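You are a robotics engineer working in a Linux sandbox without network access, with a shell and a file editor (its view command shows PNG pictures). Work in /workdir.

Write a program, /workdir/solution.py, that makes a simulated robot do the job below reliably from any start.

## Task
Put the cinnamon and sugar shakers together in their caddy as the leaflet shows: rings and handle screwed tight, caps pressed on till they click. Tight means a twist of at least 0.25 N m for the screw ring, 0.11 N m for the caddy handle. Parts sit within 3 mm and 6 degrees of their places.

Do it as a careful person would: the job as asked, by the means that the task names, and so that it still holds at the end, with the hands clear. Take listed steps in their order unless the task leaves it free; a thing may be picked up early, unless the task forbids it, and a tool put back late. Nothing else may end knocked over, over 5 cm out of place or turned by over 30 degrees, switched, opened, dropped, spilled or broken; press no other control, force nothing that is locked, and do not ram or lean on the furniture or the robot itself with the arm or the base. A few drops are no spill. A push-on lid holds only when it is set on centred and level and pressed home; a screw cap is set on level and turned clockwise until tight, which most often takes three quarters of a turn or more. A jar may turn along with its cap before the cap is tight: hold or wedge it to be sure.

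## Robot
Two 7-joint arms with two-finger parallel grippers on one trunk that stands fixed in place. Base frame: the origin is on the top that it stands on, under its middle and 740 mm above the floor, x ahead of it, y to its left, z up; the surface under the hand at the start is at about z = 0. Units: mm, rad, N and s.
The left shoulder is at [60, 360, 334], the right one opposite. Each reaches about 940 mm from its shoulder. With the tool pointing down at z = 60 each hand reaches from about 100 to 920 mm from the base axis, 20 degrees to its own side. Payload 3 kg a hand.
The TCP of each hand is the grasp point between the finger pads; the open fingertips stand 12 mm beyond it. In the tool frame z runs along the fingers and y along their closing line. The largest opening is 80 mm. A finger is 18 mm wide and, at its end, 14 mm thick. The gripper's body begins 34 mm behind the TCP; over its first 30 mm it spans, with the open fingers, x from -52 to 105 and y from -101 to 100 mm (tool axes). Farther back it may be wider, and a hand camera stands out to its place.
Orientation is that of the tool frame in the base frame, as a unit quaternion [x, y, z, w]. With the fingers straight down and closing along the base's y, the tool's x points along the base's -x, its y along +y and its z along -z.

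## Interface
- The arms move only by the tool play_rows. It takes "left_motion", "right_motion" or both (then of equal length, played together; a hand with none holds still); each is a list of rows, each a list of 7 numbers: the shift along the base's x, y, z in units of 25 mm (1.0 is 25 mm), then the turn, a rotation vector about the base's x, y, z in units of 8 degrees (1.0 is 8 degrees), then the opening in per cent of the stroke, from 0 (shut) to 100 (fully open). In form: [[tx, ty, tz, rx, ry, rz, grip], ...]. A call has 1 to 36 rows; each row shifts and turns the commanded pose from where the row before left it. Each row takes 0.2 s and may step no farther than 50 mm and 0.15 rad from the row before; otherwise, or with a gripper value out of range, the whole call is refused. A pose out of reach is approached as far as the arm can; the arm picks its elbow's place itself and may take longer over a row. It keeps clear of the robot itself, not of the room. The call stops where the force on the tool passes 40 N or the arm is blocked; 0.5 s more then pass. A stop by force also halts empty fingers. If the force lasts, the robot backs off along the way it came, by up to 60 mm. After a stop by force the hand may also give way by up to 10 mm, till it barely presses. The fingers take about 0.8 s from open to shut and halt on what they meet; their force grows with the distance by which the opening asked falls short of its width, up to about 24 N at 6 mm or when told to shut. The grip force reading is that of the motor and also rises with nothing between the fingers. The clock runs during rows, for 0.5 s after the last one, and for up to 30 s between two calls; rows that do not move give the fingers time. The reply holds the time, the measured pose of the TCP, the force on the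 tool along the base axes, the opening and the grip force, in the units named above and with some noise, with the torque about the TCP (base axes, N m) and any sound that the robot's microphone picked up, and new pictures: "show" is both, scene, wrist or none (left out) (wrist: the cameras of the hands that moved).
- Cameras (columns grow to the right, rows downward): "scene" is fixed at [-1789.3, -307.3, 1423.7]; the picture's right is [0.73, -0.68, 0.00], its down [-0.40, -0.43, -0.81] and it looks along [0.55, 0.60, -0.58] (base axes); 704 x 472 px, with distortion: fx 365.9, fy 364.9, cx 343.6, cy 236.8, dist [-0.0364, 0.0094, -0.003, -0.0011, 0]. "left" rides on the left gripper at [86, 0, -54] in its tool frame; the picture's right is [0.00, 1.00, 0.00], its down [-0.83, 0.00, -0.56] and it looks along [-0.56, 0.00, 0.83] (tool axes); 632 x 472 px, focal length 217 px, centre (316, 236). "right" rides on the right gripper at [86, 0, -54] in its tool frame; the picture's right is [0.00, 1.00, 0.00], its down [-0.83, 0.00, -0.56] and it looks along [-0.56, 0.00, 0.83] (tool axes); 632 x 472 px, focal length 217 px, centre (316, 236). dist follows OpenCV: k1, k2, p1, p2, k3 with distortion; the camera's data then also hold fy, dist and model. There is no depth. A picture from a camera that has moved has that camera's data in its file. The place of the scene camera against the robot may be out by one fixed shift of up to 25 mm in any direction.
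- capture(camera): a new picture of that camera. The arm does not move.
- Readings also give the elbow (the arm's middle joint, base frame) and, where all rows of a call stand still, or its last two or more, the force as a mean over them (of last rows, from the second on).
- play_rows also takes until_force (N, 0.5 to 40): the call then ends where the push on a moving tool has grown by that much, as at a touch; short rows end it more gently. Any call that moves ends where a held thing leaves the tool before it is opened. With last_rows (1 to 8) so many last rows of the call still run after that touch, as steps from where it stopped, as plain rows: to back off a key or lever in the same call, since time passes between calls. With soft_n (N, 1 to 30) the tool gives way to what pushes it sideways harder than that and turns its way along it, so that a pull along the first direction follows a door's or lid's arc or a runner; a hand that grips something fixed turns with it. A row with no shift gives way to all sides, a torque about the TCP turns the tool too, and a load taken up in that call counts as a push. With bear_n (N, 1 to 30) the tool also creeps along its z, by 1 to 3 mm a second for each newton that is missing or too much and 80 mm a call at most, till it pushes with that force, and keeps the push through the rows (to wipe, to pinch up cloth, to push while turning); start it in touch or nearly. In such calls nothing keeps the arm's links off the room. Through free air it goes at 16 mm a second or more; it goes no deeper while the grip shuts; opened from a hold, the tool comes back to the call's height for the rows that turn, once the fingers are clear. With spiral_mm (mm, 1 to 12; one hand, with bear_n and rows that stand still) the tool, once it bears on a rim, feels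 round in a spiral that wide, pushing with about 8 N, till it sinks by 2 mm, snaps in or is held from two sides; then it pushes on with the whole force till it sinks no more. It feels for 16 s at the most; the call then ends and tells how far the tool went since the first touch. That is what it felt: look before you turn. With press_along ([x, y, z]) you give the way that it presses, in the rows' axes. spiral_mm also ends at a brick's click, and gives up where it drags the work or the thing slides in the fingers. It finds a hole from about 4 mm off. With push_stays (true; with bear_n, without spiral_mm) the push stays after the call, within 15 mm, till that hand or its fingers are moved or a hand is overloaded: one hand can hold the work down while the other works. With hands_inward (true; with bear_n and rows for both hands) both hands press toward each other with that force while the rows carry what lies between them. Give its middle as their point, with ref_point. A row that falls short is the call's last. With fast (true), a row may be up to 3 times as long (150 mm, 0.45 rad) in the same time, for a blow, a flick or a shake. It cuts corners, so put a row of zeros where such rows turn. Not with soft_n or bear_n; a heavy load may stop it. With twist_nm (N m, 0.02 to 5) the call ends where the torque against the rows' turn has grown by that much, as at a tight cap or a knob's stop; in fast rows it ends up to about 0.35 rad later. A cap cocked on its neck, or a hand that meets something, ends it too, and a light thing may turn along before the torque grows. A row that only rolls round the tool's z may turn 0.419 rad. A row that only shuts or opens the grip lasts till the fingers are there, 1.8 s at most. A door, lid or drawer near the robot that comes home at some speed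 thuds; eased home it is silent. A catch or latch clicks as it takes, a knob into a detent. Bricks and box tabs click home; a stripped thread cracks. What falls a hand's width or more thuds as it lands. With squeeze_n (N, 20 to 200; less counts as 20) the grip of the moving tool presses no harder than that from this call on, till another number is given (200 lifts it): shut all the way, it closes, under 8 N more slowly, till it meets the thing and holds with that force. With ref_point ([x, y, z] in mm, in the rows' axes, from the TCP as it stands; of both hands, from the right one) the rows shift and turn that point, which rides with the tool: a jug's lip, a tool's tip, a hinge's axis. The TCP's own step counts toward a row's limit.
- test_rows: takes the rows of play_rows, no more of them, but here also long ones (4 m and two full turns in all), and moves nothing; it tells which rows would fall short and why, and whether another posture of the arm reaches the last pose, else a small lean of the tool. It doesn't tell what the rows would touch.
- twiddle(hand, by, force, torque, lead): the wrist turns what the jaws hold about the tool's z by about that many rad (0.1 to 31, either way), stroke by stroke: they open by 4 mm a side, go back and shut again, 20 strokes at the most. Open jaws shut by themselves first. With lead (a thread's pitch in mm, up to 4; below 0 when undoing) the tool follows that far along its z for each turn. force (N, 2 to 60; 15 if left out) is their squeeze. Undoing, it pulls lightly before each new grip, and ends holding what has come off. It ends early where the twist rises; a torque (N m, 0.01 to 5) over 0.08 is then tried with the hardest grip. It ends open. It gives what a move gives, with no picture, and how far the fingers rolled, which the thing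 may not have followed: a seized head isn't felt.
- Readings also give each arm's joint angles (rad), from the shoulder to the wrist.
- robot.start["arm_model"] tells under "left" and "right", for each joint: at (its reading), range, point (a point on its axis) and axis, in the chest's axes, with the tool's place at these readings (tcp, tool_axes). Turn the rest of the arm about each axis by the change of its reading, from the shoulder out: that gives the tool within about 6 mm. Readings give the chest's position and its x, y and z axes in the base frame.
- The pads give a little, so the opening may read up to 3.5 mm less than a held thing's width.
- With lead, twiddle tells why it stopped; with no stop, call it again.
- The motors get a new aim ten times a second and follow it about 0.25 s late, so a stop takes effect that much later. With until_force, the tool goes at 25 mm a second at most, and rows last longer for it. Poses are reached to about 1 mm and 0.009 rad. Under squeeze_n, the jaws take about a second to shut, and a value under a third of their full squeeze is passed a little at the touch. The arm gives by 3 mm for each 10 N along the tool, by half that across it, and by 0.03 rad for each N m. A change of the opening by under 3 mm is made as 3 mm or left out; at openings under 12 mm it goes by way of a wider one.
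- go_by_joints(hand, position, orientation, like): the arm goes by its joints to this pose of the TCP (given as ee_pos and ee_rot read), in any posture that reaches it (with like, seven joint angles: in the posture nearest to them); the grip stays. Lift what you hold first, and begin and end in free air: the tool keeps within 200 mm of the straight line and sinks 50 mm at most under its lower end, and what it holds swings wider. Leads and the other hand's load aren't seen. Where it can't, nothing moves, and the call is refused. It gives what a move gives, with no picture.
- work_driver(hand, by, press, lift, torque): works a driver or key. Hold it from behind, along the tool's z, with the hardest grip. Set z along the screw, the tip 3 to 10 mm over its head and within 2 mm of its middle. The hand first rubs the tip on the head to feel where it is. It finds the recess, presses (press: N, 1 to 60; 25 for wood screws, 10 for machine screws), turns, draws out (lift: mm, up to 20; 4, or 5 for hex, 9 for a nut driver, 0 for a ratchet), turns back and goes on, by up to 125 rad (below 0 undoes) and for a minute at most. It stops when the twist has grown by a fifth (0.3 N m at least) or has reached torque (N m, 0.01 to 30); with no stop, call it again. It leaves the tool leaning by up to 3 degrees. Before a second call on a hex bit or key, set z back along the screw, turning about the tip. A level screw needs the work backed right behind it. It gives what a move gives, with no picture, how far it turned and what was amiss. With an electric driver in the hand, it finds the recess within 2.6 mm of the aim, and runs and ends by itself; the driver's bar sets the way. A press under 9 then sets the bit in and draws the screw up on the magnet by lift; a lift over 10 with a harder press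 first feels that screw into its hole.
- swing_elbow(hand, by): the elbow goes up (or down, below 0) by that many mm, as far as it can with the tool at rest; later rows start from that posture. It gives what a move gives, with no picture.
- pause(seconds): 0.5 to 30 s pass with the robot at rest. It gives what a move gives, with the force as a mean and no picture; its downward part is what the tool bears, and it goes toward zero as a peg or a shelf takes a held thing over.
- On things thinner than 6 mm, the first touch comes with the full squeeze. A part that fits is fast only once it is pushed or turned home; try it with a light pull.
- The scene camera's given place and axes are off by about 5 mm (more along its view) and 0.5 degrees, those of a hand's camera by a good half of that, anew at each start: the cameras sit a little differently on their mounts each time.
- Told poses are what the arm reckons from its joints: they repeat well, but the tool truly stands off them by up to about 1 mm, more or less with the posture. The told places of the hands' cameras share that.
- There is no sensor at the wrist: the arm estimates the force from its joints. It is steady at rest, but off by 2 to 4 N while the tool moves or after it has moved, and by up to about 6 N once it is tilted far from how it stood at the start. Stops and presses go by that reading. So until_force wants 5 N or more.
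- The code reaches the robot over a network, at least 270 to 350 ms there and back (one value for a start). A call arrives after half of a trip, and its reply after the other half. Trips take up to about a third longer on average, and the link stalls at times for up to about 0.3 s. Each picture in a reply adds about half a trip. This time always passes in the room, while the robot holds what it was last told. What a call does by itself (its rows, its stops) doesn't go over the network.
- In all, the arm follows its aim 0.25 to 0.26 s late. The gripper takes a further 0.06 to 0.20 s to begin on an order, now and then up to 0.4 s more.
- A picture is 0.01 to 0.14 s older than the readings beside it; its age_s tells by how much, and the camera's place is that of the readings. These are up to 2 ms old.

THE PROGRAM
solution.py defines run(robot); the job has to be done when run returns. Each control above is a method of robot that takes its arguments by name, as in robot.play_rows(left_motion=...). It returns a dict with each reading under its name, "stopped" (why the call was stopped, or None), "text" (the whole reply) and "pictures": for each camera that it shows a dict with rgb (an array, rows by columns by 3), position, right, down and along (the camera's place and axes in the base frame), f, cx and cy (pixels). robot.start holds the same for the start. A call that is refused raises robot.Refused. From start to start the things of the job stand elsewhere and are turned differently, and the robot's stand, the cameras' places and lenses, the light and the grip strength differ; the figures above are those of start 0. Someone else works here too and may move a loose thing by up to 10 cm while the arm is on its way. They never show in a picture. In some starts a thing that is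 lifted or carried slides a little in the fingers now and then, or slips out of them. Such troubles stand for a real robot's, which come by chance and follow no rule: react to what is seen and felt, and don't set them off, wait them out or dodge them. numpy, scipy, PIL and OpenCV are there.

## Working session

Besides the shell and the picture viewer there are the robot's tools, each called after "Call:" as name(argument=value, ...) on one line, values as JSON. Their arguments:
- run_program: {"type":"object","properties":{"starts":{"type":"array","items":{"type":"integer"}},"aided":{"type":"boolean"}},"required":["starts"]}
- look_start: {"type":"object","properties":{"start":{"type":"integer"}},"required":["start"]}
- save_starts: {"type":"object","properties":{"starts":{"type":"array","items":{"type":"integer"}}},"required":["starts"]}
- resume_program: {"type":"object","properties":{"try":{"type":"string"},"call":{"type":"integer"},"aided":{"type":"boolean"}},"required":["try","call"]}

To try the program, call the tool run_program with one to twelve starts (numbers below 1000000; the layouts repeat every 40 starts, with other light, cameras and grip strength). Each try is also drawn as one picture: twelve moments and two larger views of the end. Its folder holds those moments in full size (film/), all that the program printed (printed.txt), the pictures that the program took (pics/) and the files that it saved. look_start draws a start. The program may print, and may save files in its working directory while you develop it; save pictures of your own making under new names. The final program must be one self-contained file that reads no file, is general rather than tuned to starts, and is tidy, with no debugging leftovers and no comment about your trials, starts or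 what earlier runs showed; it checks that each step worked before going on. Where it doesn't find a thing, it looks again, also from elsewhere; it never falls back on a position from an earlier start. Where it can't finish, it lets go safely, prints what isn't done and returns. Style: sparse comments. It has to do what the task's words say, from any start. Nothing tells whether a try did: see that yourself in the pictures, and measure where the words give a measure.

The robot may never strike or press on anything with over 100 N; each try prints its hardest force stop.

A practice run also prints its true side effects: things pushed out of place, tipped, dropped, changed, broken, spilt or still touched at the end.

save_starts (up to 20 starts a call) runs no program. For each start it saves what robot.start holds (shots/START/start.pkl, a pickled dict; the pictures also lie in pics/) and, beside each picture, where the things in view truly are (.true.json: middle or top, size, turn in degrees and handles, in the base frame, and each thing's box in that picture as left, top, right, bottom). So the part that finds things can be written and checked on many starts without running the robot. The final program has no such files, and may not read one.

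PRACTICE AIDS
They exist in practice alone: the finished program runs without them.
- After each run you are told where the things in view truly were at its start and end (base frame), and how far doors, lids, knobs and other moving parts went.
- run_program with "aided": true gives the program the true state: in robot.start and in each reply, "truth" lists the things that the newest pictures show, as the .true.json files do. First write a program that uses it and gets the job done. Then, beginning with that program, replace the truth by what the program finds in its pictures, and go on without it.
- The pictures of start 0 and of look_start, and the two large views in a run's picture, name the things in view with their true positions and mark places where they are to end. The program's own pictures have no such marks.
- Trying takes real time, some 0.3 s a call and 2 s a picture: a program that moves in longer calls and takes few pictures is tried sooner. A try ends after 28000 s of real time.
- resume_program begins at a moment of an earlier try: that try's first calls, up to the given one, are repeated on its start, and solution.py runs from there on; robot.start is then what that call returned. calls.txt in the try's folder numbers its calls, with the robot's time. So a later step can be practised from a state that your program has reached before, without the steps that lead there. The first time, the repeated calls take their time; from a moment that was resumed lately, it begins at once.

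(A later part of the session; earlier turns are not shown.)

```bash
cd /workdir && cat mk.sh && wc -l src/*.py && diff -r src dev/src_068 && cat src/f_job.py
```

```text
#!/bin/bash
# mk.sh aid | log | final
cd /workdir
case $1 in aid) X="dev/aid.py dev/logs.py";; log) X="dev/logs.py";; *) X="";; esac
cat src/*.py $X > solution.py; [ -z "$X" ] && sed -i "/^ *log(/d" solution.py; true && python3 -m py_compile solution.py
   393 src/a_base.py
   448 src/b_eye.py
   140 src/c_hand.py
   488 src/d_plan.py
   236 src/e_look.py
   493 src/f_job.py
  2198 total


# ---------------------------------------------------------------- the job

class Job(Looker):
    @staticmethod
    def seat(part, under):
        """The part as it is to stand on the other."""
        foot = np.r_[under.pos[:2], part.kind.seat]
        if part.kind is JAR:
            foot += (1 if part.name.startswith("sugar") else -1) * WELL_OFFSET * heading(under.yaw)
        return Thing(part.name, part.kind, foot, on=under)

    def goals(self, part, place, avoid):
        """Lists of ways to set the part down, the best first: in its place, stood up on the table, or as it lies."""
        direct = [[self.seat(part, place.on) if place.on else place]] if place else []
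        if place and not part.pitch:
            return direct
        shapes = [part.righted(part.pos)] + [part] * bool(part.pitch)
        aside = [[replace(shape, pos=spot + shape.pos * UP) for spot in self.planner.free_spots(part, avoid)]
                 for shape in shapes]
        return direct + aside[1:] if part.kind is HANDLE else aside

    def approach(self, part, choices, failed):
        """Hover over the part in a stance from which it can be brought to one of the goals, the earlier lists first."""
        for goals, planner in product(choices, (self.planner, self.planner.thorough())):
            for goal in goals if part.pitch else goals[:6 if planner is self.planner else 2]:
                for _, take, put in planner.useful_transfers(part, goal):
                    if sum(norm((take.pose - pose) * [1, 1, 1, 30, 30]) < 10 for pose in failed) > 1:
                        continue
                    way = planner.route(take, put, part, goal)
                    if (way and self.take_stance(take, backed(take.pose, 70.), jaw_widths(part)[1])
                            and take.hand.can_follow(take.pose, *way[:-1:len(way) // 10 + 1], way[-1], put.pose)):
                        return take, put, goal, way
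        return None

    def bring(self, part, place=None, avoid=(), depth=0):
        """Take the part and set it in its place or, without one, aside. A fallen part is stood up first."""
        detours, failed = depth, []
        for _ in range(20):
            self.find_lost()
            choices, upright = self.goals(part, place, avoid), not part.pitch
            try:
                plan = self.approach(part, choices, failed)
                if not plan:
                    detours += 1
                    if detours > 5 or not choices[0] or not self.make_way(part, choices[0][0], depth + 1):
                        break
                elif self.grasp(part, plan[0]) and self.deliver(part, *plan[1:]) and (upright or part.on):
                    return
            except Trouble as trouble:
                print(f"Trying again with the {part.name}: {trouble}")
                failed += [hand.load.taken if hand.load else hand.pose for hand in self.hands]
                self.recover()
        raise Trouble(f"the {part.name} could not be brought to its place")

    def make_way(self, part, goal, depth):
        """Do something about a part that cannot be brought to the goal from where it is; False if nothing helps."""
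        if self.clear_for(part, goal, depth):
            return True
        if goal.on and part.kind is not HANDLE:
            self.bring(part, depth=depth)
            return True
        return not part.on and self.drag_out(part)

    def clear_for(self, part, goal, depth):
        """Move the loose parts aside that keep the hand from bringing this one to the goal."""
        bare = self.planner.without([t for t in self.planner.loose() if t is not part])
        options = []
        for cost, take, put in list(bare.transfers(part, goal)) or bare.thorough().transfers(part, goal):
            poses = np.array([take.pose, put.pose, backed(take.pose, 40.)])
            points = placed(hand_points(jaw_widths(part)[1]), poses).reshape(-1, 3)
            in_way = self.planner.in_way(points, part)
            if in_way:
                options.append((cost + 6 * len(in_way), in_way, points))
        _, in_way, points = min(options, key=first_item, default=(0, [], None))
        for thing in in_way:
            self.bring(thing, avoid=np.vstack([points, goal.pos + goal.outline()]), depth=depth)
        return bool(in_way)

    def drag_out(self, part):
        """Slide a part out of a corner where no hand can take it properly."""
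        for stance, end, opening in self.planner.thorough().drags(part):
            hand, expected = stance.hand, part.pos
            if self.take_stance(stance, backed(stance.pose, 70.), opening):
                if self.spot(hand, part) and norm(part.pos - expected) < 6:
                    self.reach_in(hand, moved(stance.pose, part.pos - expected))
                    hand.jaws(0)
                    hand.move(moved(end, part.pos - expected), step=5)
                    part.pos = (expected + hand.pose[:3] - stance.pose[:3]) * [1, 1, 0]
                    self.let_go(hand, opening)
                    self.spot(hand, part)
                return True
        return False

    @staticmethod
    def reach_in(hand, pose):
        """Go the last stretch along the fingers, gently."""
        hand.travel(backed(pose, 45.))
        if (hand.move(pose, step=5, until_force=8) and hand.move(pose, step=2, until_force=8)
                and norm(hand.tcp - pose[:3]) > 2):
            raise Trouble("the fingers met something on their way")

    @staticmethod
    def close_on(hand, name, width):
        if abs(hand.jaws(0) + 1 - width) > 3.5:
            raise Trouble(f"the jaws missed the {name} and stand {hand.opening:.0f} mm apart")

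    @staticmethod
    def let_go(hand, opening):
        hand.jaws(opening)
        hand.move(backed(hand.pose, 70.), step=18)

    def grasp(self, part, take):
        """Look once more, then close the jaws on the part; False if it has gone elsewhere."""
        hand, expected = take.hand, copy(part)
        if not self.spot(hand, part) or part.pitch != expected.pitch:
            return False
        width, opening = jaw_widths(part)
        shift = np.subtract(*[self.planner.grip_point(thing, take.pose[4]) for thing in (part, expected)])
        turned = wrap(part.yaw - expected.yaw) if part.kind.block or part.lying else 0.
        pose = moved(take.pose, shift, turned)
        if (norm(shift) > 12 or abs(turned) > .15 or not self.planner.thorough().is_clear(
                take, [backed(pose, 70.), pose], opening, skip=self.planner.tower(part) + [part])):
            return False
        self.reach_in(hand, pose)
        self.close_on(hand, part.name, width)
        hand.settle(1)
        hand.load = Load.of(part, hand.pose)
        part.on = None
        return True

    @staticmethod
    def unload(hand, goal):
        """Note that the part has left the hand: into a seat, if it was over one, or else onto the table."""
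        load, part, hand.load = hand.load, hand.load.part, None
        landed = load.landed(hand.pose)
        part.pos, part.yaw, part.pitch = landed.pos, landed.yaw, landed.pitch
        for place in (load.origin, goal):
            if place.on and norm((part.pos - place.pos)[:2]) < 15:
                part.pos, part.pitch, part.on = place.pos.copy(), 0., place.on

    def check_load(self, hand, goal):
        """Keep track of the part in hand, and make sure that it is still there."""
        part = hand.load.part
        part.pos = hand.tcp + hand.tool @ hand.load.foot
        if hand.opening < .8 * jaw_widths(hand.load.origin)[0] - 2:
            self.unload(hand, goal)
            self.lost.append(part)
            raise Trouble("it slipped out of the fingers")

    def carry(self, hand, goal, *poses, step=24):
        stopped = hand.move(*poses, step=step, turn=.1)
        if stopped:
            hand.still(3)
        self.check_load(hand, goal)
        if stopped or norm(hand.tcp - poses[-1][:3]) > 15:
            raise Trouble(stopped or "the way is out of reach")

    def deliver(self, part, put, goal, way):
        """Carry the part along the way and set it down; True if it is then seen to stand there."""
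        hand, under = put.hand, goal.on
        self.carry(hand, goal, np.r_[hand.pose[:2], way[0][2:]], step=10)
        self.carry(hand, goal, *way[1:])
        for _ in range(3):
            if under:
                part.pitch = 0.
                if not self.inspect(hand, under) or norm(self.seat(part, under).pos - goal.pos) > 15:
                    break
                goal = self.seat(part, under)
            if self.lower(hand, goal, put.pose):
                self.release(hand, goal)
                return self.spot(hand, part) and (not under or norm(part.pos - self.seat(part, under).pos) < 6)
            self.carry(hand, goal, np.r_[hand.pose[:2], max(way[-1][2], hand.pose[2] + 20), hand.pose[3:]], step=12)
            self.carry(hand, goal, np.r_[way[-1][:2], hand.pose[2:]], step=12)
        self.lost.append(under)
        raise Trouble(f"it finds no seat on the {under.name}")

    @staticmethod
    def touch_down(hand, pose, enough):
        """Sink toward the pose till the load touches; twice, should it stop above that height."""
        for _ in range(2):
            if hand.tcp[2] > enough:
                hand.move(pose, step=1.6, until_force=6, free=False)
                log("touch", hand.tcp - pose[:3])

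    def lower(self, hand, goal, stance_pose):
        """Lower the load until it touches; True if it is then in its seat."""
        kind, pose = goal.kind, hand.load.pose(goal.pos, *stance_pose[3:])
        entry = kind.entry if goal.on else 6
        above = np.r_[pose[:2], max(hand.pose[2], pose[2] + entry + 7), pose[3:]]
        self.carry(hand, goal, above, step=14)
        hand.settle(1)
        hand.move(above, moved(pose, (entry + 6) * UP), step=4, until_force=8, free=False)
        self.check_load(hand, goal)
        caught = pose[2] + min(entry / 2, 4.5)
        pose[2] = min(pose[2], Load.of(hand.load.origin, hand.load.taken).pose(goal.pos, *pose[3:])[2])
        if goal.on and kind is HANDLE:
            return self.slip_over_stud(hand, goal, pose)
        self.touch_down(hand, moved(pose, -6 * UP), caught)
        self.check_load(hand, goal)
        if goal.on and hand.tcp[2] > caught:
            hand.still(3, bear_n=8, spiral_mm=4, press_along=[0, 0, -1])
            hand.settle(1)
            log("felt", hand.tcp - pose[:3])
            self.check_load(hand, goal)
        return not goal.on or pose[2] - 3 < hand.tcp[2] < caught

    def slip_over_stud(self, hand, goal, pose):
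        """Feel for the stud's middle with the handle's foot; True once that has sunk over it.

        Each touch swings the handle a little in the jaws. So the stud's rim is felt for from the outside,
        with few touches, and afresh after a few misses: by leaning the handle and by shifting it, in turn.
        """
        def bears(place):
            seat = np.r_[place[:2], max(tops[-2:]) - HANDLE.entry + 1.7, place[3:]]
            over = moved(seat, 11 * UP)
            hand.move(np.r_[hand.pose[:2], over[2], hand.pose[3:]], over, step=5, turn=.04, free=False)
            self.touch_down(hand, seat, seat[2] + 8)
            self.check_load(hand, goal)
            caught = hand.tcp[2] > seat[2] + 1.6
            tops.extend([hand.tcp[2]] if caught else [])
            log("tap", np.round([(place - pose)[4] * HANDLE.grip, (place - pose) @ shift], 1), caught)
            return caught

        def rim(middle, way):
            free = next((reach for reach in range(11, 32, 2) if not bears(middle + reach * way)), -12)
            return next((reach for reach in range(free - 2, -12, -2) if bears(middle + reach * way)), None)

        lean, shift = np.r_[0, 0, 0, 0, 1 / HANDLE.grip], np.r_[heading(pose[3] + np.pi / 2), 0, 0]
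        middle, tops = pose, [pose[2] + HANDLE.entry]
        for way, across in [(lean, shift), (shift, lean)] * 4:
            ahead = rim(middle, way)
            behind = None if ahead is None else rim(middle + (ahead - 8) * way, -way)
            if behind is None:
                break
            middle = middle + (ahead - (8 + behind) / 2) * way
            log("chord", 8 + behind)
            if 4 < behind < 12 and not all(bears(middle + side * across) for side in (0, -1.3, 1.3)):
                self.ease_onto_thread(hand)
                return True
        return False

    @staticmethod
    def ease_onto_thread(hand):
        """Let the handle hang by its knob between loose jaws and sink slowly, so that it neither drops nor binds."""
        hand.move(moved(hand.pose, 2 * UP), free=False)
        hand.jaws(HANDLE.width + 4.5)
        hand.move(moved(hand.pose, -6 * UP), step=.5, free=False)

    def release(self, hand, goal):
        part, opening = hand.load.part, jaw_widths(hand.load.origin)[1]
        self.unload(hand, goal)
        self.let_go(hand, opening)
        if part.kind.rests and not part.on and not part.pitch:
            self.unsure.add(part)

    def put_back(self, hand):
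        """Return the part in hand to where it was taken from."""
        load, origin = hand.load, hand.load.origin
        start, end = moved(hand.pose, 30 * UP), moved(load.pose(origin.pos, *load.taken[3:]), (origin.lift + 10) * UP)
        way = self.planner.thorough().carry(Stance(hand, hand.pose, hand.q), start, end, end, load)
        self.carry(hand, origin, *(way or [start, raised(hand, start, 300)[0], raised(hand, end, 300)[0], end]))
        self.lower(hand, origin, load.taken)
        self.release(hand, origin)
        self.spot(hand, load.part)

    def recover(self):
        """Set down whatever is held and draw the hands back, the one that lies flat last."""
        for hand in sorted(self.hands, key=lambda hand: hand.pose[4]):
            try:
                if hand.load:
                    return self.put_back(hand)
            except Trouble:
                if hand.load:
                    hand.move(moved(hand.pose, -hand.pose[2] * UP), step=4, until_force=6)
                    self.lost.append(hand.load.part)
                    return self.release(hand, hand.load.origin)
            if hand.pose[2] < 200:
                hand.jaws(max(hand.grip, hand.opening + 16))
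                hand.move(moved(hand.pose, 70 * UP) if hand.pose[4] > 1.1 else backed(hand.pose, 70.), step=18)

    def persist(self, step, *things):
        for tries_left in (2, 1, 0):
            try:
                self.find_lost()
                return step(*things)
            except Trouble as trouble:
                if not tries_left:
                    raise
                print(f"Trying again: {trouble}")
                self.recover()

    def place_caddy(self):
        """Both hands need room round the shakers later; move the caddy while it is empty."""
        caddy = self.things["caddy"]
        for _ in range(3):
            if self.planner.station_cost(caddy) + max(0, -caddy.pos[1] - 220) / 10 < 11:
                return
            stations = self.planner.stations(caddy)
            if not stations:
                return
            station, in_way = stations[0]
            outline = station.pos + 1.3 * station.outline()
            for thing in in_way:
                self.bring(thing, avoid=outline)
            self.bring(caddy, station)

    def hover(self, stances, part, opening):
        """Hover before the first stance that can be reached; returns it, and its pose put right by a look."""
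        for stance in stances[:12]:
            if self.take_stance(stance, backed(stance.pose, 70.), opening):
                expected = part.pos
                if not self.spot(stance.hand, part) or norm(part.pos - expected) > 12:
                    raise Trouble(f"the {part.name} is not where it was")
                return stance, moved(stance.pose, part.pos - expected)
        raise Trouble(f"no hand can get at the {part.name}")

    def run_down(self, ring):
        """Spin the ring down its thread with one hand, till the shaker turns along."""
        runs = [run for planner in (self.planner, self.planner.thorough(YAW_STEP))
                for run in islice(planner.sweeps(ring, planner.tower(ring)), 5)]
        stance, start = self.hover([run[0] for run in runs], ring, 68.)
        hand, run = stance.hand, next(run for run in runs if run[0] is stance)
        window, turned = run[0].pose[3] - run[-1].pose[3], 0.
        self.reach_in(hand, start)
        while turned < rad(640):
            top = moved(start, -min(4.5, RING_PITCH * turned / (2 * np.pi)) * UP)
            hand.travel(top, turn=.145)
            self.close_on(hand, ring.name, RING.width)
            hand.move(moved(top, -1.5 * UP), moved(top, -(1.5 + RING_PITCH * window / (2 * np.pi)) * UP, -window),
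                      twist_nm=.5, free=False)
            turned += max(top[3] - hand.pose[3], rad(30))
            log("stroke", np.degrees(top[3] - hand.pose[3]).round(), hand.read("ft_torque"))
            hand.jaws(68)
        self.let_go(hand, 68)
        ring.pos[2] = RING_HOME
        if not self.spot(hand, ring):
            raise Trouble("the ring does not sit on its shaker")

    def duets(self, jar, tower):
        """Ways to hold the shaker and turn its ring: as things stand, then with loose parts moved aside."""
        yield from islice(self.planner.duets(jar, tower), 4)
        close = self.planner.thorough()
        for _, hold, run in islice(close.without(close.loose()).duets(jar, tower), 1):
            points = placed(hand_points(72.), np.array([s.pose for s in (hold, *run)])).reshape(-1, 3)
            for thing in self.planner.in_way(points):
                self.bring(thing, avoid=points)
        yield from islice(close.duets(jar, tower), 10)

    def tighten(self, ring):
        """Hold the shaker with one hand and turn its ring tight with the other."""
        tower = self.planner.tower(ring)
        jar = next(t for t in tower if t.kind is JAR)
        for _, hold, run in self.duets(jar, tower):
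            holder, turner = hold.hand, run[0].hand
            if not self.take_stance(hold, moved(hold.pose, 70 * UP), 76.):
                continue
            if holder.move(hold.pose, step=5, until_force=9):
                holder.move(hold.pose, step=3, until_force=9)
            if (norm(holder.tcp - hold.pose[:3]) < 3
                    and self.take_stance(run[0], backed(run[0].pose, 70.), 70., tower, hold)):
                break
            holder.travel(moved(holder.pose, 70 * UP), step=18)
        else:
            raise Trouble("no room for both hands at the shaker")
        if turner.move(run[0].pose, step=5, until_force=9):
            turner.move(run[0].pose, step=3, until_force=9)
        self.close_on(holder, jar.name, JAR.width)
        tight = self.twist(ring, holder, turner, run)
        holder.jaws(76)
        turner.travel(backed(turner.pose, 70.), step=18)
        self.withdraw(turner, hold)
        self.park(turner)
        holder.travel(moved(holder.pose, 70 * UP), step=18)
        if not tight:
            raise Trouble("the ring does not come tight")

    def twist(self, ring, holder, turner, run):
        """Turn stroke by stroke; True once both arms have borne the twist of a tight ring."""
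        def strain():
            return np.array([-holder.read("ft_torque")[2], turner.read("ft_torque")[2]])

        proof = 0
        for _ in range(50):
            turner.travel(run[0].pose)
            self.close_on(turner, ring.name, RING.width)
            slack, twists = strain(), [-1, -1, -1]
            stopped = turner.move(run[-1].pose, turn=.02, twist_nm=.4, free=False)
            log("turn", np.degrees(run[0].pose[3] - turner.pose[3]).round(1), strain() - slack, bool(stopped))
            while stopped and turner.pose[3] > run[-1].pose[3] and max(twists[:-2]) - .03 < twists[-1] < .5:
                turner.move(moved(turner.pose, yaw=-rad(1.2)), free=False)
                twists.append((strain() - slack).mean())
                log("more", strain() - slack)
            borne = strain()
            turner.jaws(68)
            borne -= strain()
            log("released", borne)
            proof += int(borne.min() > .25 and borne.mean() > .3) + int(borne.min() > .32 and borne.mean() > .38)
            if proof > 1:
                return True
        return False

    def upright_stances(self, point, opening, skip):
        stances = [stance for hand in self.hands for stance in self.planner.stances(hand, point, [0], opening, skip)]
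        return sorted(stances, key=lambda s: s.cost + abs(s.q[6] + .8) + 3 * (s.hand.pose[2] > 300))

    def press(self, cap):
        """Push the cap home with the closed fingertips."""
        stance, pose = self.hover(self.upright_stances(cap.pos + 28 * UP, 0., self.planner.tower(cap)), cap, 60.)
        hand = stance.hand
        hand.jaws(0)
        hand.travel(moved(pose, 9 * UP), step=18)
        hand.move(moved(pose, -5 * UP), step=1.6, until_force=6, free=False)
        for depth in (6, 3, 3, 2):
            stopped = hand.move(moved(hand.pose, -depth * UP), step=1.5, free=False)
            log("press", hand.tcp, hand.read("wrist_force"), [h.heard_click for h in self.hands])
            if stopped or any(h.heard_click for h in self.hands):
                break
        hand.travel(moved(pose, 70 * UP), step=18)
        hand.jaws(60)
        if not (self.spot(hand, cap) and any(h.heard_click for h in self.hands)):
            raise Trouble(f"the {cap.name} has not clicked")

    def screw_handle(self, handle):
        """Run the handle down, then turn it tight while pressing the caddy onto the table."""
        stance, pose = self.hover(self.upright_stances(handle.pos + KNOB_HEIGHT * UP, 48., [handle]), handle, 48.)
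        hand = stance.hand
        self.reach_in(hand, pose)
        for _ in range(3):
            if hand.twiddle(by=30, force=15, torque=.14, lead=HANDLE_PITCH):
                break
        handle.pos[2], proof = HANDLE_HOME, 0
        for _ in range(8):
            hand.travel(np.r_[handle.pos + KNOB_HEIGHT * UP, pose[3:]])
            self.close_on(hand, handle.name, KNOB_WIDTH)
            hand.move(moved(hand.pose, -5 * UP), free=False)
            slack = hand.read("ft_torque")[2]
            for _ in range(5):
                if hand.read("ft_torque")[2] - slack < .3:
                    hand.move(moved(hand.pose, yaw=-rad(4)), free=False)
                    log("more", hand.read("ft_torque")[2] - slack, hand.read("wrist_force"))
            borne = hand.read("ft_torque")[2]
            hand.jaws(48)
            log("released", borne - hand.read("ft_torque")[2])
            proof += borne - hand.read("ft_torque")[2] > .2
            if proof > 1:
                break
        self.let_go(hand, 48)
        if not self.spot(hand, handle) or proof < 2:
            raise Trouble("the handle does not come tight")

    def fit(self, name, under):
        """Set the part in its place and, if it has a thread or a catch, drive it home."""
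        part = self.things[name]
        for hand in self.hands:
            hand.heard_click = False
        self.bring(part, self.seat(part, self.things[under]))
        drive_home = {RING: self.run_down, CAP: self.press, HANDLE: self.screw_handle}.get(part.kind)
        if drive_home:
            self.persist(drive_home, part)

    def fasten(self, name):
        self.persist(self.tighten, self.things[name])

    def steps(self):
        """The steps of the job by name, in the leaflet's order."""
        steps = {"find the parts": self.survey, "place the caddy": partial(self.persist, self.place_caddy)}
        seats = ("caddy", "caddy")
        for kind, names in PARTS.items():
            steps.update({f"fit the {name}": partial(self.fit, name, under) for name, under in zip(names, seats)})
            if kind is RING:
                steps.update({f"tighten the {name}": partial(self.fasten, name) for name in names})
            seats = names
        steps["fit and tighten the handle"] = partial(self.fit, "handle", "caddy")
        return steps


def run(robot):
    job = Job(robot)
    to_do = job.steps()
    try:
        for name, step in list(to_do.items()):
            step()
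            del to_do[name]
        print("The shakers stand assembled in their caddy.")
    except Trouble as trouble:
        print(f"Giving up: {trouble}. Not done: {', '.join(to_do)}.")
        with suppress(Trouble):
            job.recover()
    for hand in job.hands:
        with suppress(Trouble):
            job.park(hand)
```

```bash
cd /workdir && cat src/a_base.py && cat dev/t73.py && cat dev/ed.py
```

```text
"""Assemble the cinnamon and sugar shakers in their caddy, using two arms and their wrist cameras.

Lengths are in mm and angles in rad. A pose is [x, y, z, yaw, tilt]: the jaws always close along
a level line, and a positive tilt swings the fingers from straight down toward the camera's side.
"""
from collections import Counter
from contextlib import suppress
from copy import copy
from dataclasses import dataclass, replace
from functools import lru_cache, partial
from itertools import chain, islice, product
from operator import itemgetter

import cv2
import numpy as np
from scipy.spatial.transform import Rotation

rad = np.radians
norm = np.linalg.norm
first_item = itemgetter(0)
UP = np.array([0., 0., 1.])


class Trouble(Exception):
    """A step did not work out."""


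def spin(axis, angle):
    return Rotation.from_rotvec(np.multiply.outer(angle, axis)).as_matrix()


def axes(pose):
    return spin(UP, pose[..., 3]) @ spin((0., 1., 0.), pose[..., 4]) @ np.diag([-1., 1., -1.])


def moved(pose, shift=(0, 0, 0), yaw=0.):
    out = np.array(pose, float)
    out[..., :3] += shift
    out[..., 3] += yaw
    return out


def spaced(goals, step, turn):
    """Poses at most a step and a turn apart that lead from the first goal through the others."""
    poses = []
    for start, goal in zip(goals, goals[1:]):
        count = max(1, np.ceil(norm(goal[:3] - start[:3]) / step), np.ceil(norm(goal[3:] - start[3:]) / turn))
        poses += list(np.linspace(start, goal, int(count) + 1)[1:])
    return np.array(poses)


def heading(angle):
    return np.stack([np.cos(angle), np.sin(angle), np.zeros_like(angle)], -1)


def wrap(angle):
    return (angle + np.pi) % (2 * np.pi) - np.pi


def circle(radius, z, count=16):
    return radius * heading(np.arange(count) * 2 * np.pi / count) + z * UP


# ---------------------------------------------------------------- the things

@dataclass(frozen=True)
class Kind:
    stack: tuple = ()   # solid discs (radius, from z, to z) above its foot
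    block: tuple = ()   # half length, half width and height, if it is a block
    rims: tuple = ()    # sharp circles (radius, z, x)
    bands: tuple = ()   # finer circles, which tell its ends apart when it lies on its side
    rests: tuple = ()   # pitches in degrees at which it may lie after a fall
    grip: float = 0     # height at which it is held
    width: float = 0    # opening of the jaws on it
    opening: float = 0  # opening of the jaws round it
    sag: float = 4      # how far it may slide down in the jaws and still be held firmly
    seat: float = 0     # height of its foot once it is set in its place
    entry: float = 0    # how far above that it can catch

    @property
    def height(self):
        return (self.block or self.stack[-1])[2]


WELL_OFFSET, WELL_RADIUS, STUD_TOP = 45., 26.5, 38.
RING_HOME, RING_PITCH = 78.5, 3.
RIGHTING = rad(82)
HANDLE_STOWED, HANDLE_HOME, HANDLE_PITCH = 5., 25.5, 1.25
KNOB_HEIGHT, KNOB_WIDTH = 131., 28.
JAR = Kind(((25, 0, 70), (24, 70, 82)), rims=((24, 82, 0), (21.2, 82, 0), (25, 0, 0)),
           bands=((25, 20, 0), (25, 24, 0), (25, 61, 0), (25, 66, 0)),
           rests=(90, 180), grip=60, width=50, opening=67, sag=22, seat=8, entry=18)
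SIEVE = Kind(((21, 0, 6), (24, 6, 8), (18.3, 8, 21.5), (16.6, 21.5, 23)),
             rims=((24, 8, 0), (18.3, 21.5, 0), (16.6, 23.2, 0), (18.4, 8, 0), (20.8, 0, 0), (23.9, 6, 0)),
             rests=(113, 180), grip=21, width=36, opening=56, seat=84, entry=6)
RING = Kind(((27.8, 0, 15),), rims=((27.8, 15, 0), (19.4, 14.7, 0), (27.6, 0, 0), (24.6, 0, 0)),
            rests=(90, 180), grip=14.5, width=56, opening=73, seat=83, entry=24)
CAP = Kind(((22, 0, 16),), rims=((21.9, 15.7, 0), (22, 0, 0), (19, 0, 0)), bands=((22, 12.5, 0),),
           rests=(90, 180), grip=14.5, width=44, opening=61, seat=96, entry=11)
HANDLE = Kind(((6, 0, 18), (4.6, 18, 123), (13.8, 123, 140.3), (9, 140.3, 143)),
              rims=((13.7, 140.3, 0), (13.6, 123, 0)),
              rests=(76, 86.5, 100), grip=112, width=9.5, opening=45, seat=30, entry=8)
HOLDER = Kind(block=(25, 25, 30), rims=((10, 30, 0),))
CADDY = Kind(block=(82, 38, 26), rims=((WELL_RADIUS, 26, -WELL_OFFSET), (WELL_RADIUS, 26, WELL_OFFSET)),
             grip=24, width=37, opening=54)


@lru_cache
def sharp_edges(kind, lying):
    """Points on the rims and corners, and the tangents there."""
    points, tangents = [np.empty((0, 3))], [np.empty((0, 3))]
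    for radius, z, x in kind.rims + kind.bands * lying:
        points.append(circle(radius, z, 48) + [x, 0, 0])
        tangents.append(np.roll(circle(1, 0, 48), -12, axis=0))
    if kind.block:
        corners = np.array([[-1, -1, 1], [1, -1, 1], [1, 1, 1], [-1, 1, 1]]) * kind.block
        for corner, following in zip(corners, np.roll(corners, 1, axis=0)):
            for end in (following, corner * [1, 1, 0]):
                length = norm(end - corner)
                points.append(np.linspace(corner, end, int(length / 4))[1:-1])
                tangents.append(0 * points[-1] + (end - corner) / length)
    return np.vstack(points), np.vstack(tangents)


@dataclass(eq=False)
class Thing:
    """Its pos is the middle of its foot; its pitch leans its axis from upright toward its yaw."""
    name: str
    kind: Kind
    pos: np.ndarray
    yaw: float = 0.
    pitch: float = 0.
    on: "Thing" = None

    @property
    def frame(self):
        cos, sin, up, out = np.cos(self.yaw), np.sin(self.yaw), np.cos(self.pitch), np.sin(self.pitch)
        return np.array([[cos * up, -sin, cos * out], [sin * up, cos, sin * out], [-out, 0, up]])

    @property
    def axis(self):
        return self.frame[:, 2]

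    @property
    def middle(self):
        return self.pos + self.axis * self.kind.height / 2

    @property
    def base(self):
        return self if self.on is None else self.on.base

    @property
    def lying(self):
        return bool(0 < self.pitch < np.pi)

    @property
    def lift(self):
        """How far it has to rise before it may move sideways."""
        return 14 + self.kind.sag + (0 if self.on is None else 25 if self.on.kind is HOLDER else self.kind.entry)

    def laid(self, point, pitch):
        """A copy that rests on the table at that pitch, with its middle over the point."""
        thing = Thing(self.name, self.kind, 0 * UP, self.yaw, pitch)
        thing.pos = np.r_[(point - thing.middle)[:2], -thing.outline()[:, 2].min()]
        return thing

    def reversed(self):
        """A copy on the table with its ends swapped."""
        if self.lying:
            return replace(self, yaw=self.yaw + np.pi).laid(self.middle, self.pitch)
        return self.laid(self.middle, np.pi - self.pitch)

    def settled(self):
        """A copy that has come to rest on the table."""
        return self.laid(self.middle, min(rad([0, *self.kind.rests]), key=lambda rest: abs(rest - self.pitch)))

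    def righted(self, point):
        """A copy over the point that is as near to upright as one turn of the wrist gets it."""
        return self.laid(point, max(0., self.pitch - RIGHTING))

    def prisms(self):
        """Rows of x, y, yaw, half length, half width, rounding, top, taper."""
        rows, axis = [], self.axis
        up, out = abs(axis[2]), np.hypot(*axis[:2])
        for radius, low, high in self.kind.stack:
            (x, y, z), half = self.pos + axis * (low + high) / 2, (high - low) / 2
            rows.append((x, y, self.yaw, half * out, radius * (1 - up), radius * up, z + half * up + radius * out, 0))
        if self.kind.block:
            rows.append((*self.pos[:2], self.yaw, *self.kind.block[:2], 0, self.kind.block[2], 0))
        if self.kind is CADDY:
            rows.append((*self.pos[:2], 0, 0, 0, 3, STUD_TOP, 0))
        return rows

    def outline(self):
        """Points on its skin, from its foot, in the base's axes."""
        if self.kind.block:
            return np.mgrid[-1:1:13j, -1:1:7j, 0:1:2j].reshape(3, -1).T * self.kind.block @ self.frame.T
        return np.vstack([circle(radius, z, 12) for radius, low, high in self.kind.stack
                          for z in np.linspace(low, high, int(high - low) // 25 + 2)]) @ self.frame.T

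    def edges(self, eye):
        """Points and tangents of its sharp edges and of its contours as seen from the eye, in its own frame."""
        points, tangents = ([part] for part in sharp_edges(self.kind, self.lying))
        x, y, _ = (eye - self.pos) @ self.frame
        for radius, low, high in self.kind.stack:
            if np.hypot(x, y) > 1.5 * radius:
                line = np.outer(np.arange(low + 3, high - 2, 4), UP)
                for side in np.array([-1, 1]) * np.arccos(radius / np.hypot(x, y)):
                    points.append(radius * heading(np.arctan2(y, x) + side) + line)
                    tangents.append(0 * points[-1] + UP)
        points, tangents = np.vstack(points), np.vstack(tangents)
        if self.kind is HANDLE and not self.pitch:
            sharp = (points[:, 2] < 140) | ((points[:, :2] * ([x, y] - points[:, :2])).sum(1) < 0)
            return points[sharp], tangents[sharp]
        return points, tangents

    def hides(self, points, eye):
        """Which of the points it hides from the eye."""
        start, ray = (points - self.pos) @ self.frame, (eye - points) @ self.frame + 1e-9
        hidden = np.zeros(len(points), bool)
        for radius, low, high in self.kind.stack:
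            enter, leave = np.sort((np.array([[low + .3], [high - .3]]) - start[:, 2]) / ray[:, 2], axis=0).clip(0, 1)
            nearest = np.clip(-(start * ray)[:, :2].sum(1) / (ray ** 2)[:, :2].sum(1), enter, leave)
            hidden |= (leave > enter) & (norm((start + nearest[:, None] * ray)[:, :2], axis=1) < radius - .3)
        if self.kind.block:
            high = np.array(self.kind.block) - .3
            enter, leave = np.sort([(high * [-1, -1, 0] - start) / ray, (high - start) / ray], axis=0).clip(0, 1)
            hidden |= leave.min(1) > enter.max(1)
        return hidden

    def rests_on(self, other):
        return self.on is not None and (self.on is other or self.on.rests_on(other))


def prism_gap(points, prisms):
    gap = np.full(points.shape[:-1], np.inf, np.float32)
    px, py, pz = np.moveaxis(points.astype(np.float32), -1, 0)
    for x, y, yaw, length, width, rounding, top, taper in np.float32(prisms):
        cos, sin = np.cos(yaw), np.sin(yaw)
        u = np.abs((px - x) * cos + (py - y) * sin) - length + taper * np.minimum(pz, top)
        v = np.abs((py - y) * cos - (px - x) * sin) - width
        side = np.hypot(np.maximum(u, 0), np.maximum(v, 0)) + np.minimum(np.maximum(u, v), 0) - rounding
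        above = pz - top
        gap = np.minimum(gap, np.hypot(np.maximum(side, 0), np.maximum(above, 0))
                         + np.minimum(np.maximum(side, above), 0))
    return gap


class Room:
    """What the hands have to keep clear of."""
    CORNER, SHAPE, CELL = np.array([-60., -800., 0.]), (360, 900), 2.
    CHART = CORNER + CELL * np.moveaxis(np.indices((*SHAPE, 1))[..., 0], 0, -1)
    CLUTTER_EDGE, CLUTTER_TOP = 14, 42

    def __init__(self):
        self.things = {}
        self.wall = 610.
        self.stand = [(0, 0, 0, 0, 0, 50, 62, 0), (0, 0, 0, 0, 0, 32, 92, 0), (-18, 0, 0, 88, 22, 4.5, 111, 0),
                      (-82, 0, 0, 0, 0, 30, 128, 0), (-5, 0, 0, 0, 0, 24, 900, 0)]
        for y in (-360, 360):
            self.stand += [(60, y, 0, 0, 0, 74, 50, 0), (60, y, 0, 0, 0, 62, 390, 0), (-10, y, 0, 80, 95, 0, 70, 0)]
        self.leaflets, self.sheets = [], []
        self.clutter = np.full(self.SHAPE, 1e3)

    @property
    def fixed(self):
        """The wall ahead, the side wall as near as it may be, the robot's stand and the leaflets."""
        return [(self.wall + 200, 0, 0, 200, 2000, 0, 2000, 0), (0, -1090, 0, 2000, 200, 0, 2000, 0),
                *self.stand, *self.leaflets]

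    @classmethod
    def window(cls, point, radius):
        """The part of the chart round a point."""
        middle = ((point - cls.CORNER)[:2] / cls.CELL).clip(0, cls.SHAPE).astype(int)
        return tuple(slice(max(0, at - int(radius / cls.CELL)), at + int(radius / cls.CELL)) for at in middle)

    def add_leaflet(self, foot, yaw):
        x, y, _ = foot + 137 * heading(yaw)
        self.leaflets.append((x, y, yaw, 139, 212, 0, 267, .51))
        corners = np.array([[depth, side, z] for depth, z in ((0, 0), (137, 265), (274, 0)) for side in (-210, 210)])
        self.sheets.append(foot + corners @ spin(UP, yaw).T)

    def mark_clutter(self, bare):
        """Whatever is neither bare table nor known is kept clear of as well, as a heap that is low at its edge."""
        unknown = (bare < .25) & (prism_gap(self.CHART, self.fixed) > 45)
        unknown = cv2.morphologyEx(np.uint8(unknown), cv2.MORPH_OPEN, np.ones((4, 4), np.uint8))
        outside, inside = (cv2.distanceTransform(part, cv2.DIST_L2, 5) for part in (1 - unknown, unknown))
        self.clutter = self.CELL * (outside - inside)

    def gap(self, points, skip=()):
        """Distance of each point from the nearest obstacle, the table aside."""
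        prisms = [row for t in self.things.values() if t not in skip for row in t.prisms()]
        cell = np.clip(((points - self.CORNER)[..., :2] / self.CELL + .5).astype(int), 0, np.array(self.SHAPE) - 1)
        beside = self.clutter[cell[..., 0], cell[..., 1]]
        above = points[..., 2] - np.clip(-beside, self.CLUTTER_EDGE, self.CLUTTER_TOP)
        clutter = np.hypot(np.maximum(beside, 0), np.maximum(above, 0))
        return np.minimum(prism_gap(points, self.fixed + prisms), clutter)


# ---------------------------------------------------------------- the robot's shape

HAND_BOXES = np.array([
    [[-21, -103, -100], [21, 103, -34]], [[-33, -38, -112], [33, 38, -75]],
    [[-55, -17, -82], [-20, 17, -43]], [[75, -14, -80], [109, 14, -47]],
    [[25, -14, -100], [80, 14, -68]], [[-25, -95, -160], [25, 95, -112]]], float)


def finger_points(opening):
    z = np.array([12, 4, -4, -12, -20, -28.])
    outer = np.interp(z, [-25, 0, 12], [30, 16, 14])
    one = np.vstack([np.c_[x + 0 * z, opening / 2 + share * outer, z] for x in (-9, 9) for share in (0, .5, 1)])
    return np.stack([one, one * [1, -1, 1]])


@lru_cache
def hand_points(opening):
    skin = [finger_points(opening).reshape(-1, 3)]
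    for low, high in HAND_BOXES:
        ticks = [np.linspace(a, b, int(np.ceil((b - a) / 19)) + 1) for a, b in zip(low, high)]
        grid = np.stack(np.meshgrid(*ticks), -1).reshape(-1, 3)
        skin.append(grid[((grid == low) | (grid == high)).any(1)])
    return np.vstack(skin)


def placed(points, poses):
    """Points of the tool's frame, in the base's, for each pose."""
    return points @ np.swapaxes(axes(poses), -1, -2) + poses[..., None, :3]


def ball_gap(points, centres, radii):
    return (norm(points[..., :, None, :] - centres[..., None, :, :], axis=-1) - radii).min(-1)


class Arm:
    RADII = np.array([75, 65, 65, 65, 72, 62, 60, 58, 50, 60, 58, 56, 50, 56, 50.])
    UPPER, LOWER = slice(0, 4), slice(4, None)

    def __init__(self, start, side):
        model = start["arm_model"][side]
        chest, origin = np.array(start["chest axes"]).T, np.array(start["chest position"])
        self.at = np.array(model["at"])
        self.low, self.high = np.array(model["range"]).T
        self.points = np.array(model["point"]) @ chest.T + origin
        self.joints = np.array(model["axis"]) @ chest.T
        self.joints /= norm(self.joints, axis=1, keepdims=True)
        self.tcp = chest @ model["tcp"] + origin
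        self.tool = Rotation.from_matrix(chest @ np.array(model["tool_axes"]).T).as_matrix()
        self.base = self.points[0] * [1, 1, 0]
        self.sense = np.sign(self.joints[0, 2])

    def bearing(self, point):
        return np.arctan2(point[..., 1] - self.base[1], point[..., 0] - self.base[0])

    def forward(self, q):
        rot, shift = np.tile(np.eye(3), (len(q), 1, 1)), np.zeros((len(q), 3))
        points, joints = [], []
        for i in range(7):
            points.append(rot @ self.points[i] + shift)
            joints.append(rot @ self.joints[i])
            rot = rot @ spin(self.joints[i], q[:, i] - self.at[i])
            shift = points[-1] - rot @ self.points[i]
        return rot @ self.tcp + shift, rot @ self.tool, np.stack(points, 1), np.stack(joints, 1)

    def solve(self, poses, q=None, steps=45):
        """Joint angles for the poses, and which of them are reached well inside the joints' ranges."""
        want = axes(poses)
        if q is None:
            bearing = self.bearing(poses[:, :3] - 150 * want[:, :, 2])
            q = np.tile([0, 0, 0, 2.1, 0, 1.1, 0.], (len(poses), 1))
            q[:, 0], q[:, 6] = self.sense * bearing, self.sense * (bearing - poses[:, 3])
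        middle, half = (self.low + self.high) / 2, (self.high - self.low) / 2
        for step in range(steps):
            tcp, tool, points, joints = self.forward(q)
            error = np.c_[(poses[:, :3] - tcp) / 400, Rotation.from_matrix(want @ tool.swapaxes(1, 2)).as_rotvec()]
            jac_t = np.concatenate([np.cross(joints, tcp[:, None] - points) / 400, joints], 2)
            jac = jac_t.swapaxes(1, 2)
            ease = (-.25 * ((q - middle) / half) ** 7 * (step < steps - 8))[..., None]
            change = (jac_t @ np.linalg.solve(jac @ jac_t + 1e-3 * np.eye(6), error[..., None] - jac @ ease)
                      + ease)[..., 0]
            q = np.clip(q + change / np.maximum(1, np.abs(change).max(1, keepdims=True) / .4), self.low, self.high)
        inside = np.minimum(q - self.low, self.high - q) > [.15, .1, .15, .05, .15, .15, .3]
        return q, (norm(error, axis=1) < .004) & inside.all(1) & (q[:, 3] > .65)

    def balls(self, q):
        """Centres of the spheres that wrap the links."""
        tcp, tool, points, joints = self.forward(q)
        shoulder, upper, elbow, wrist = (points[:, i] for i in (1, 2, 3, 5))
        centres = [shoulder + (upper - shoulder) * k for k in (0, .3, .6, .9)]
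        centres += [elbow + (wrist - elbow) * k for k in (0, .25, .5, .75)]
        inward = self.sense * joints[:, 5]
        centres += [centres[-1] + 58 * inward, *(wrist + aside * inward for aside in (-18, 30, 78))]
        centres += [tcp - back * tool[:, :, 2] for back in (248, 207, 150)]
        return np.stack(centres, 1)
from vis import *
from dataclasses import replace
D=pickle.load(open('handles.pkl','rb'))
def view(p):
    h=NS(side=p['hand'],mount=p['mount'],tcp=p['pose'][0],tool=p['pose'][1],opening=p['opening'])
    return M.View(dict(p['pic'],rgb=cv2.imdecode(p['pic']['jpg'],1)),h),h
ROD=M.Kind(M.HANDLE.stack,rims=((6,0,0),))
A=np.arange(-30,30.1,.5)
def curve(p,kind=ROD):
    v,h=view(p); _,foot,axis=p['load']; out=[]
    for a in A:
        T=h.tool@M.spin((0.,1.,0.),np.radians(a)); x,y,z=T@axis
        t=M.Thing('',kind,h.tcp+T@foot,np.arctan2(y,x),np.arctan2(np.hypot(x,y),z))
        s,c=M.likeness(v,t,[]); out.append((s-.3)*c)
    return np.array(out)
if __name__=='__main__':
    for p in D:
        c=curve(p); tilt=np.degrees(np.arctan2(p['load'][2][0],-p['load'][2][2])); b=A[c.argmax()]; m=c.max()-c[abs(A)<=3].max()
        if m>0 or abs(p['lean'])>4 or abs(b+p['lean']/1.95)>2: print(p['run'],p['call'],'t%.0f'%tilt,'taps',p['taps'],'by taps %.1f'%(-p['lean']/1.95),'seen',b,'peak %.1f margin %.1f'%(c.max(),m))
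def sub(path, old, new, count=1):
    path='/workdir/'+path; s=open(path).read(); assert old in s, (path, old[:70]); open(path,'w').write(s.replace(old,new,count))
def between(path, start, end, new):
    path='/workdir/'+path; s=open(path).read(); i=s.index(start); j=s.index(end,i) if end else len(s); open(path,'w').write(s[:i]+new+s[j:])
A,B,C,P,L,J='src/a_base.py','src/b_eye.py','src/c_hand.py','src/d_plan.py','src/e_look.py','src/f_job.py'
```

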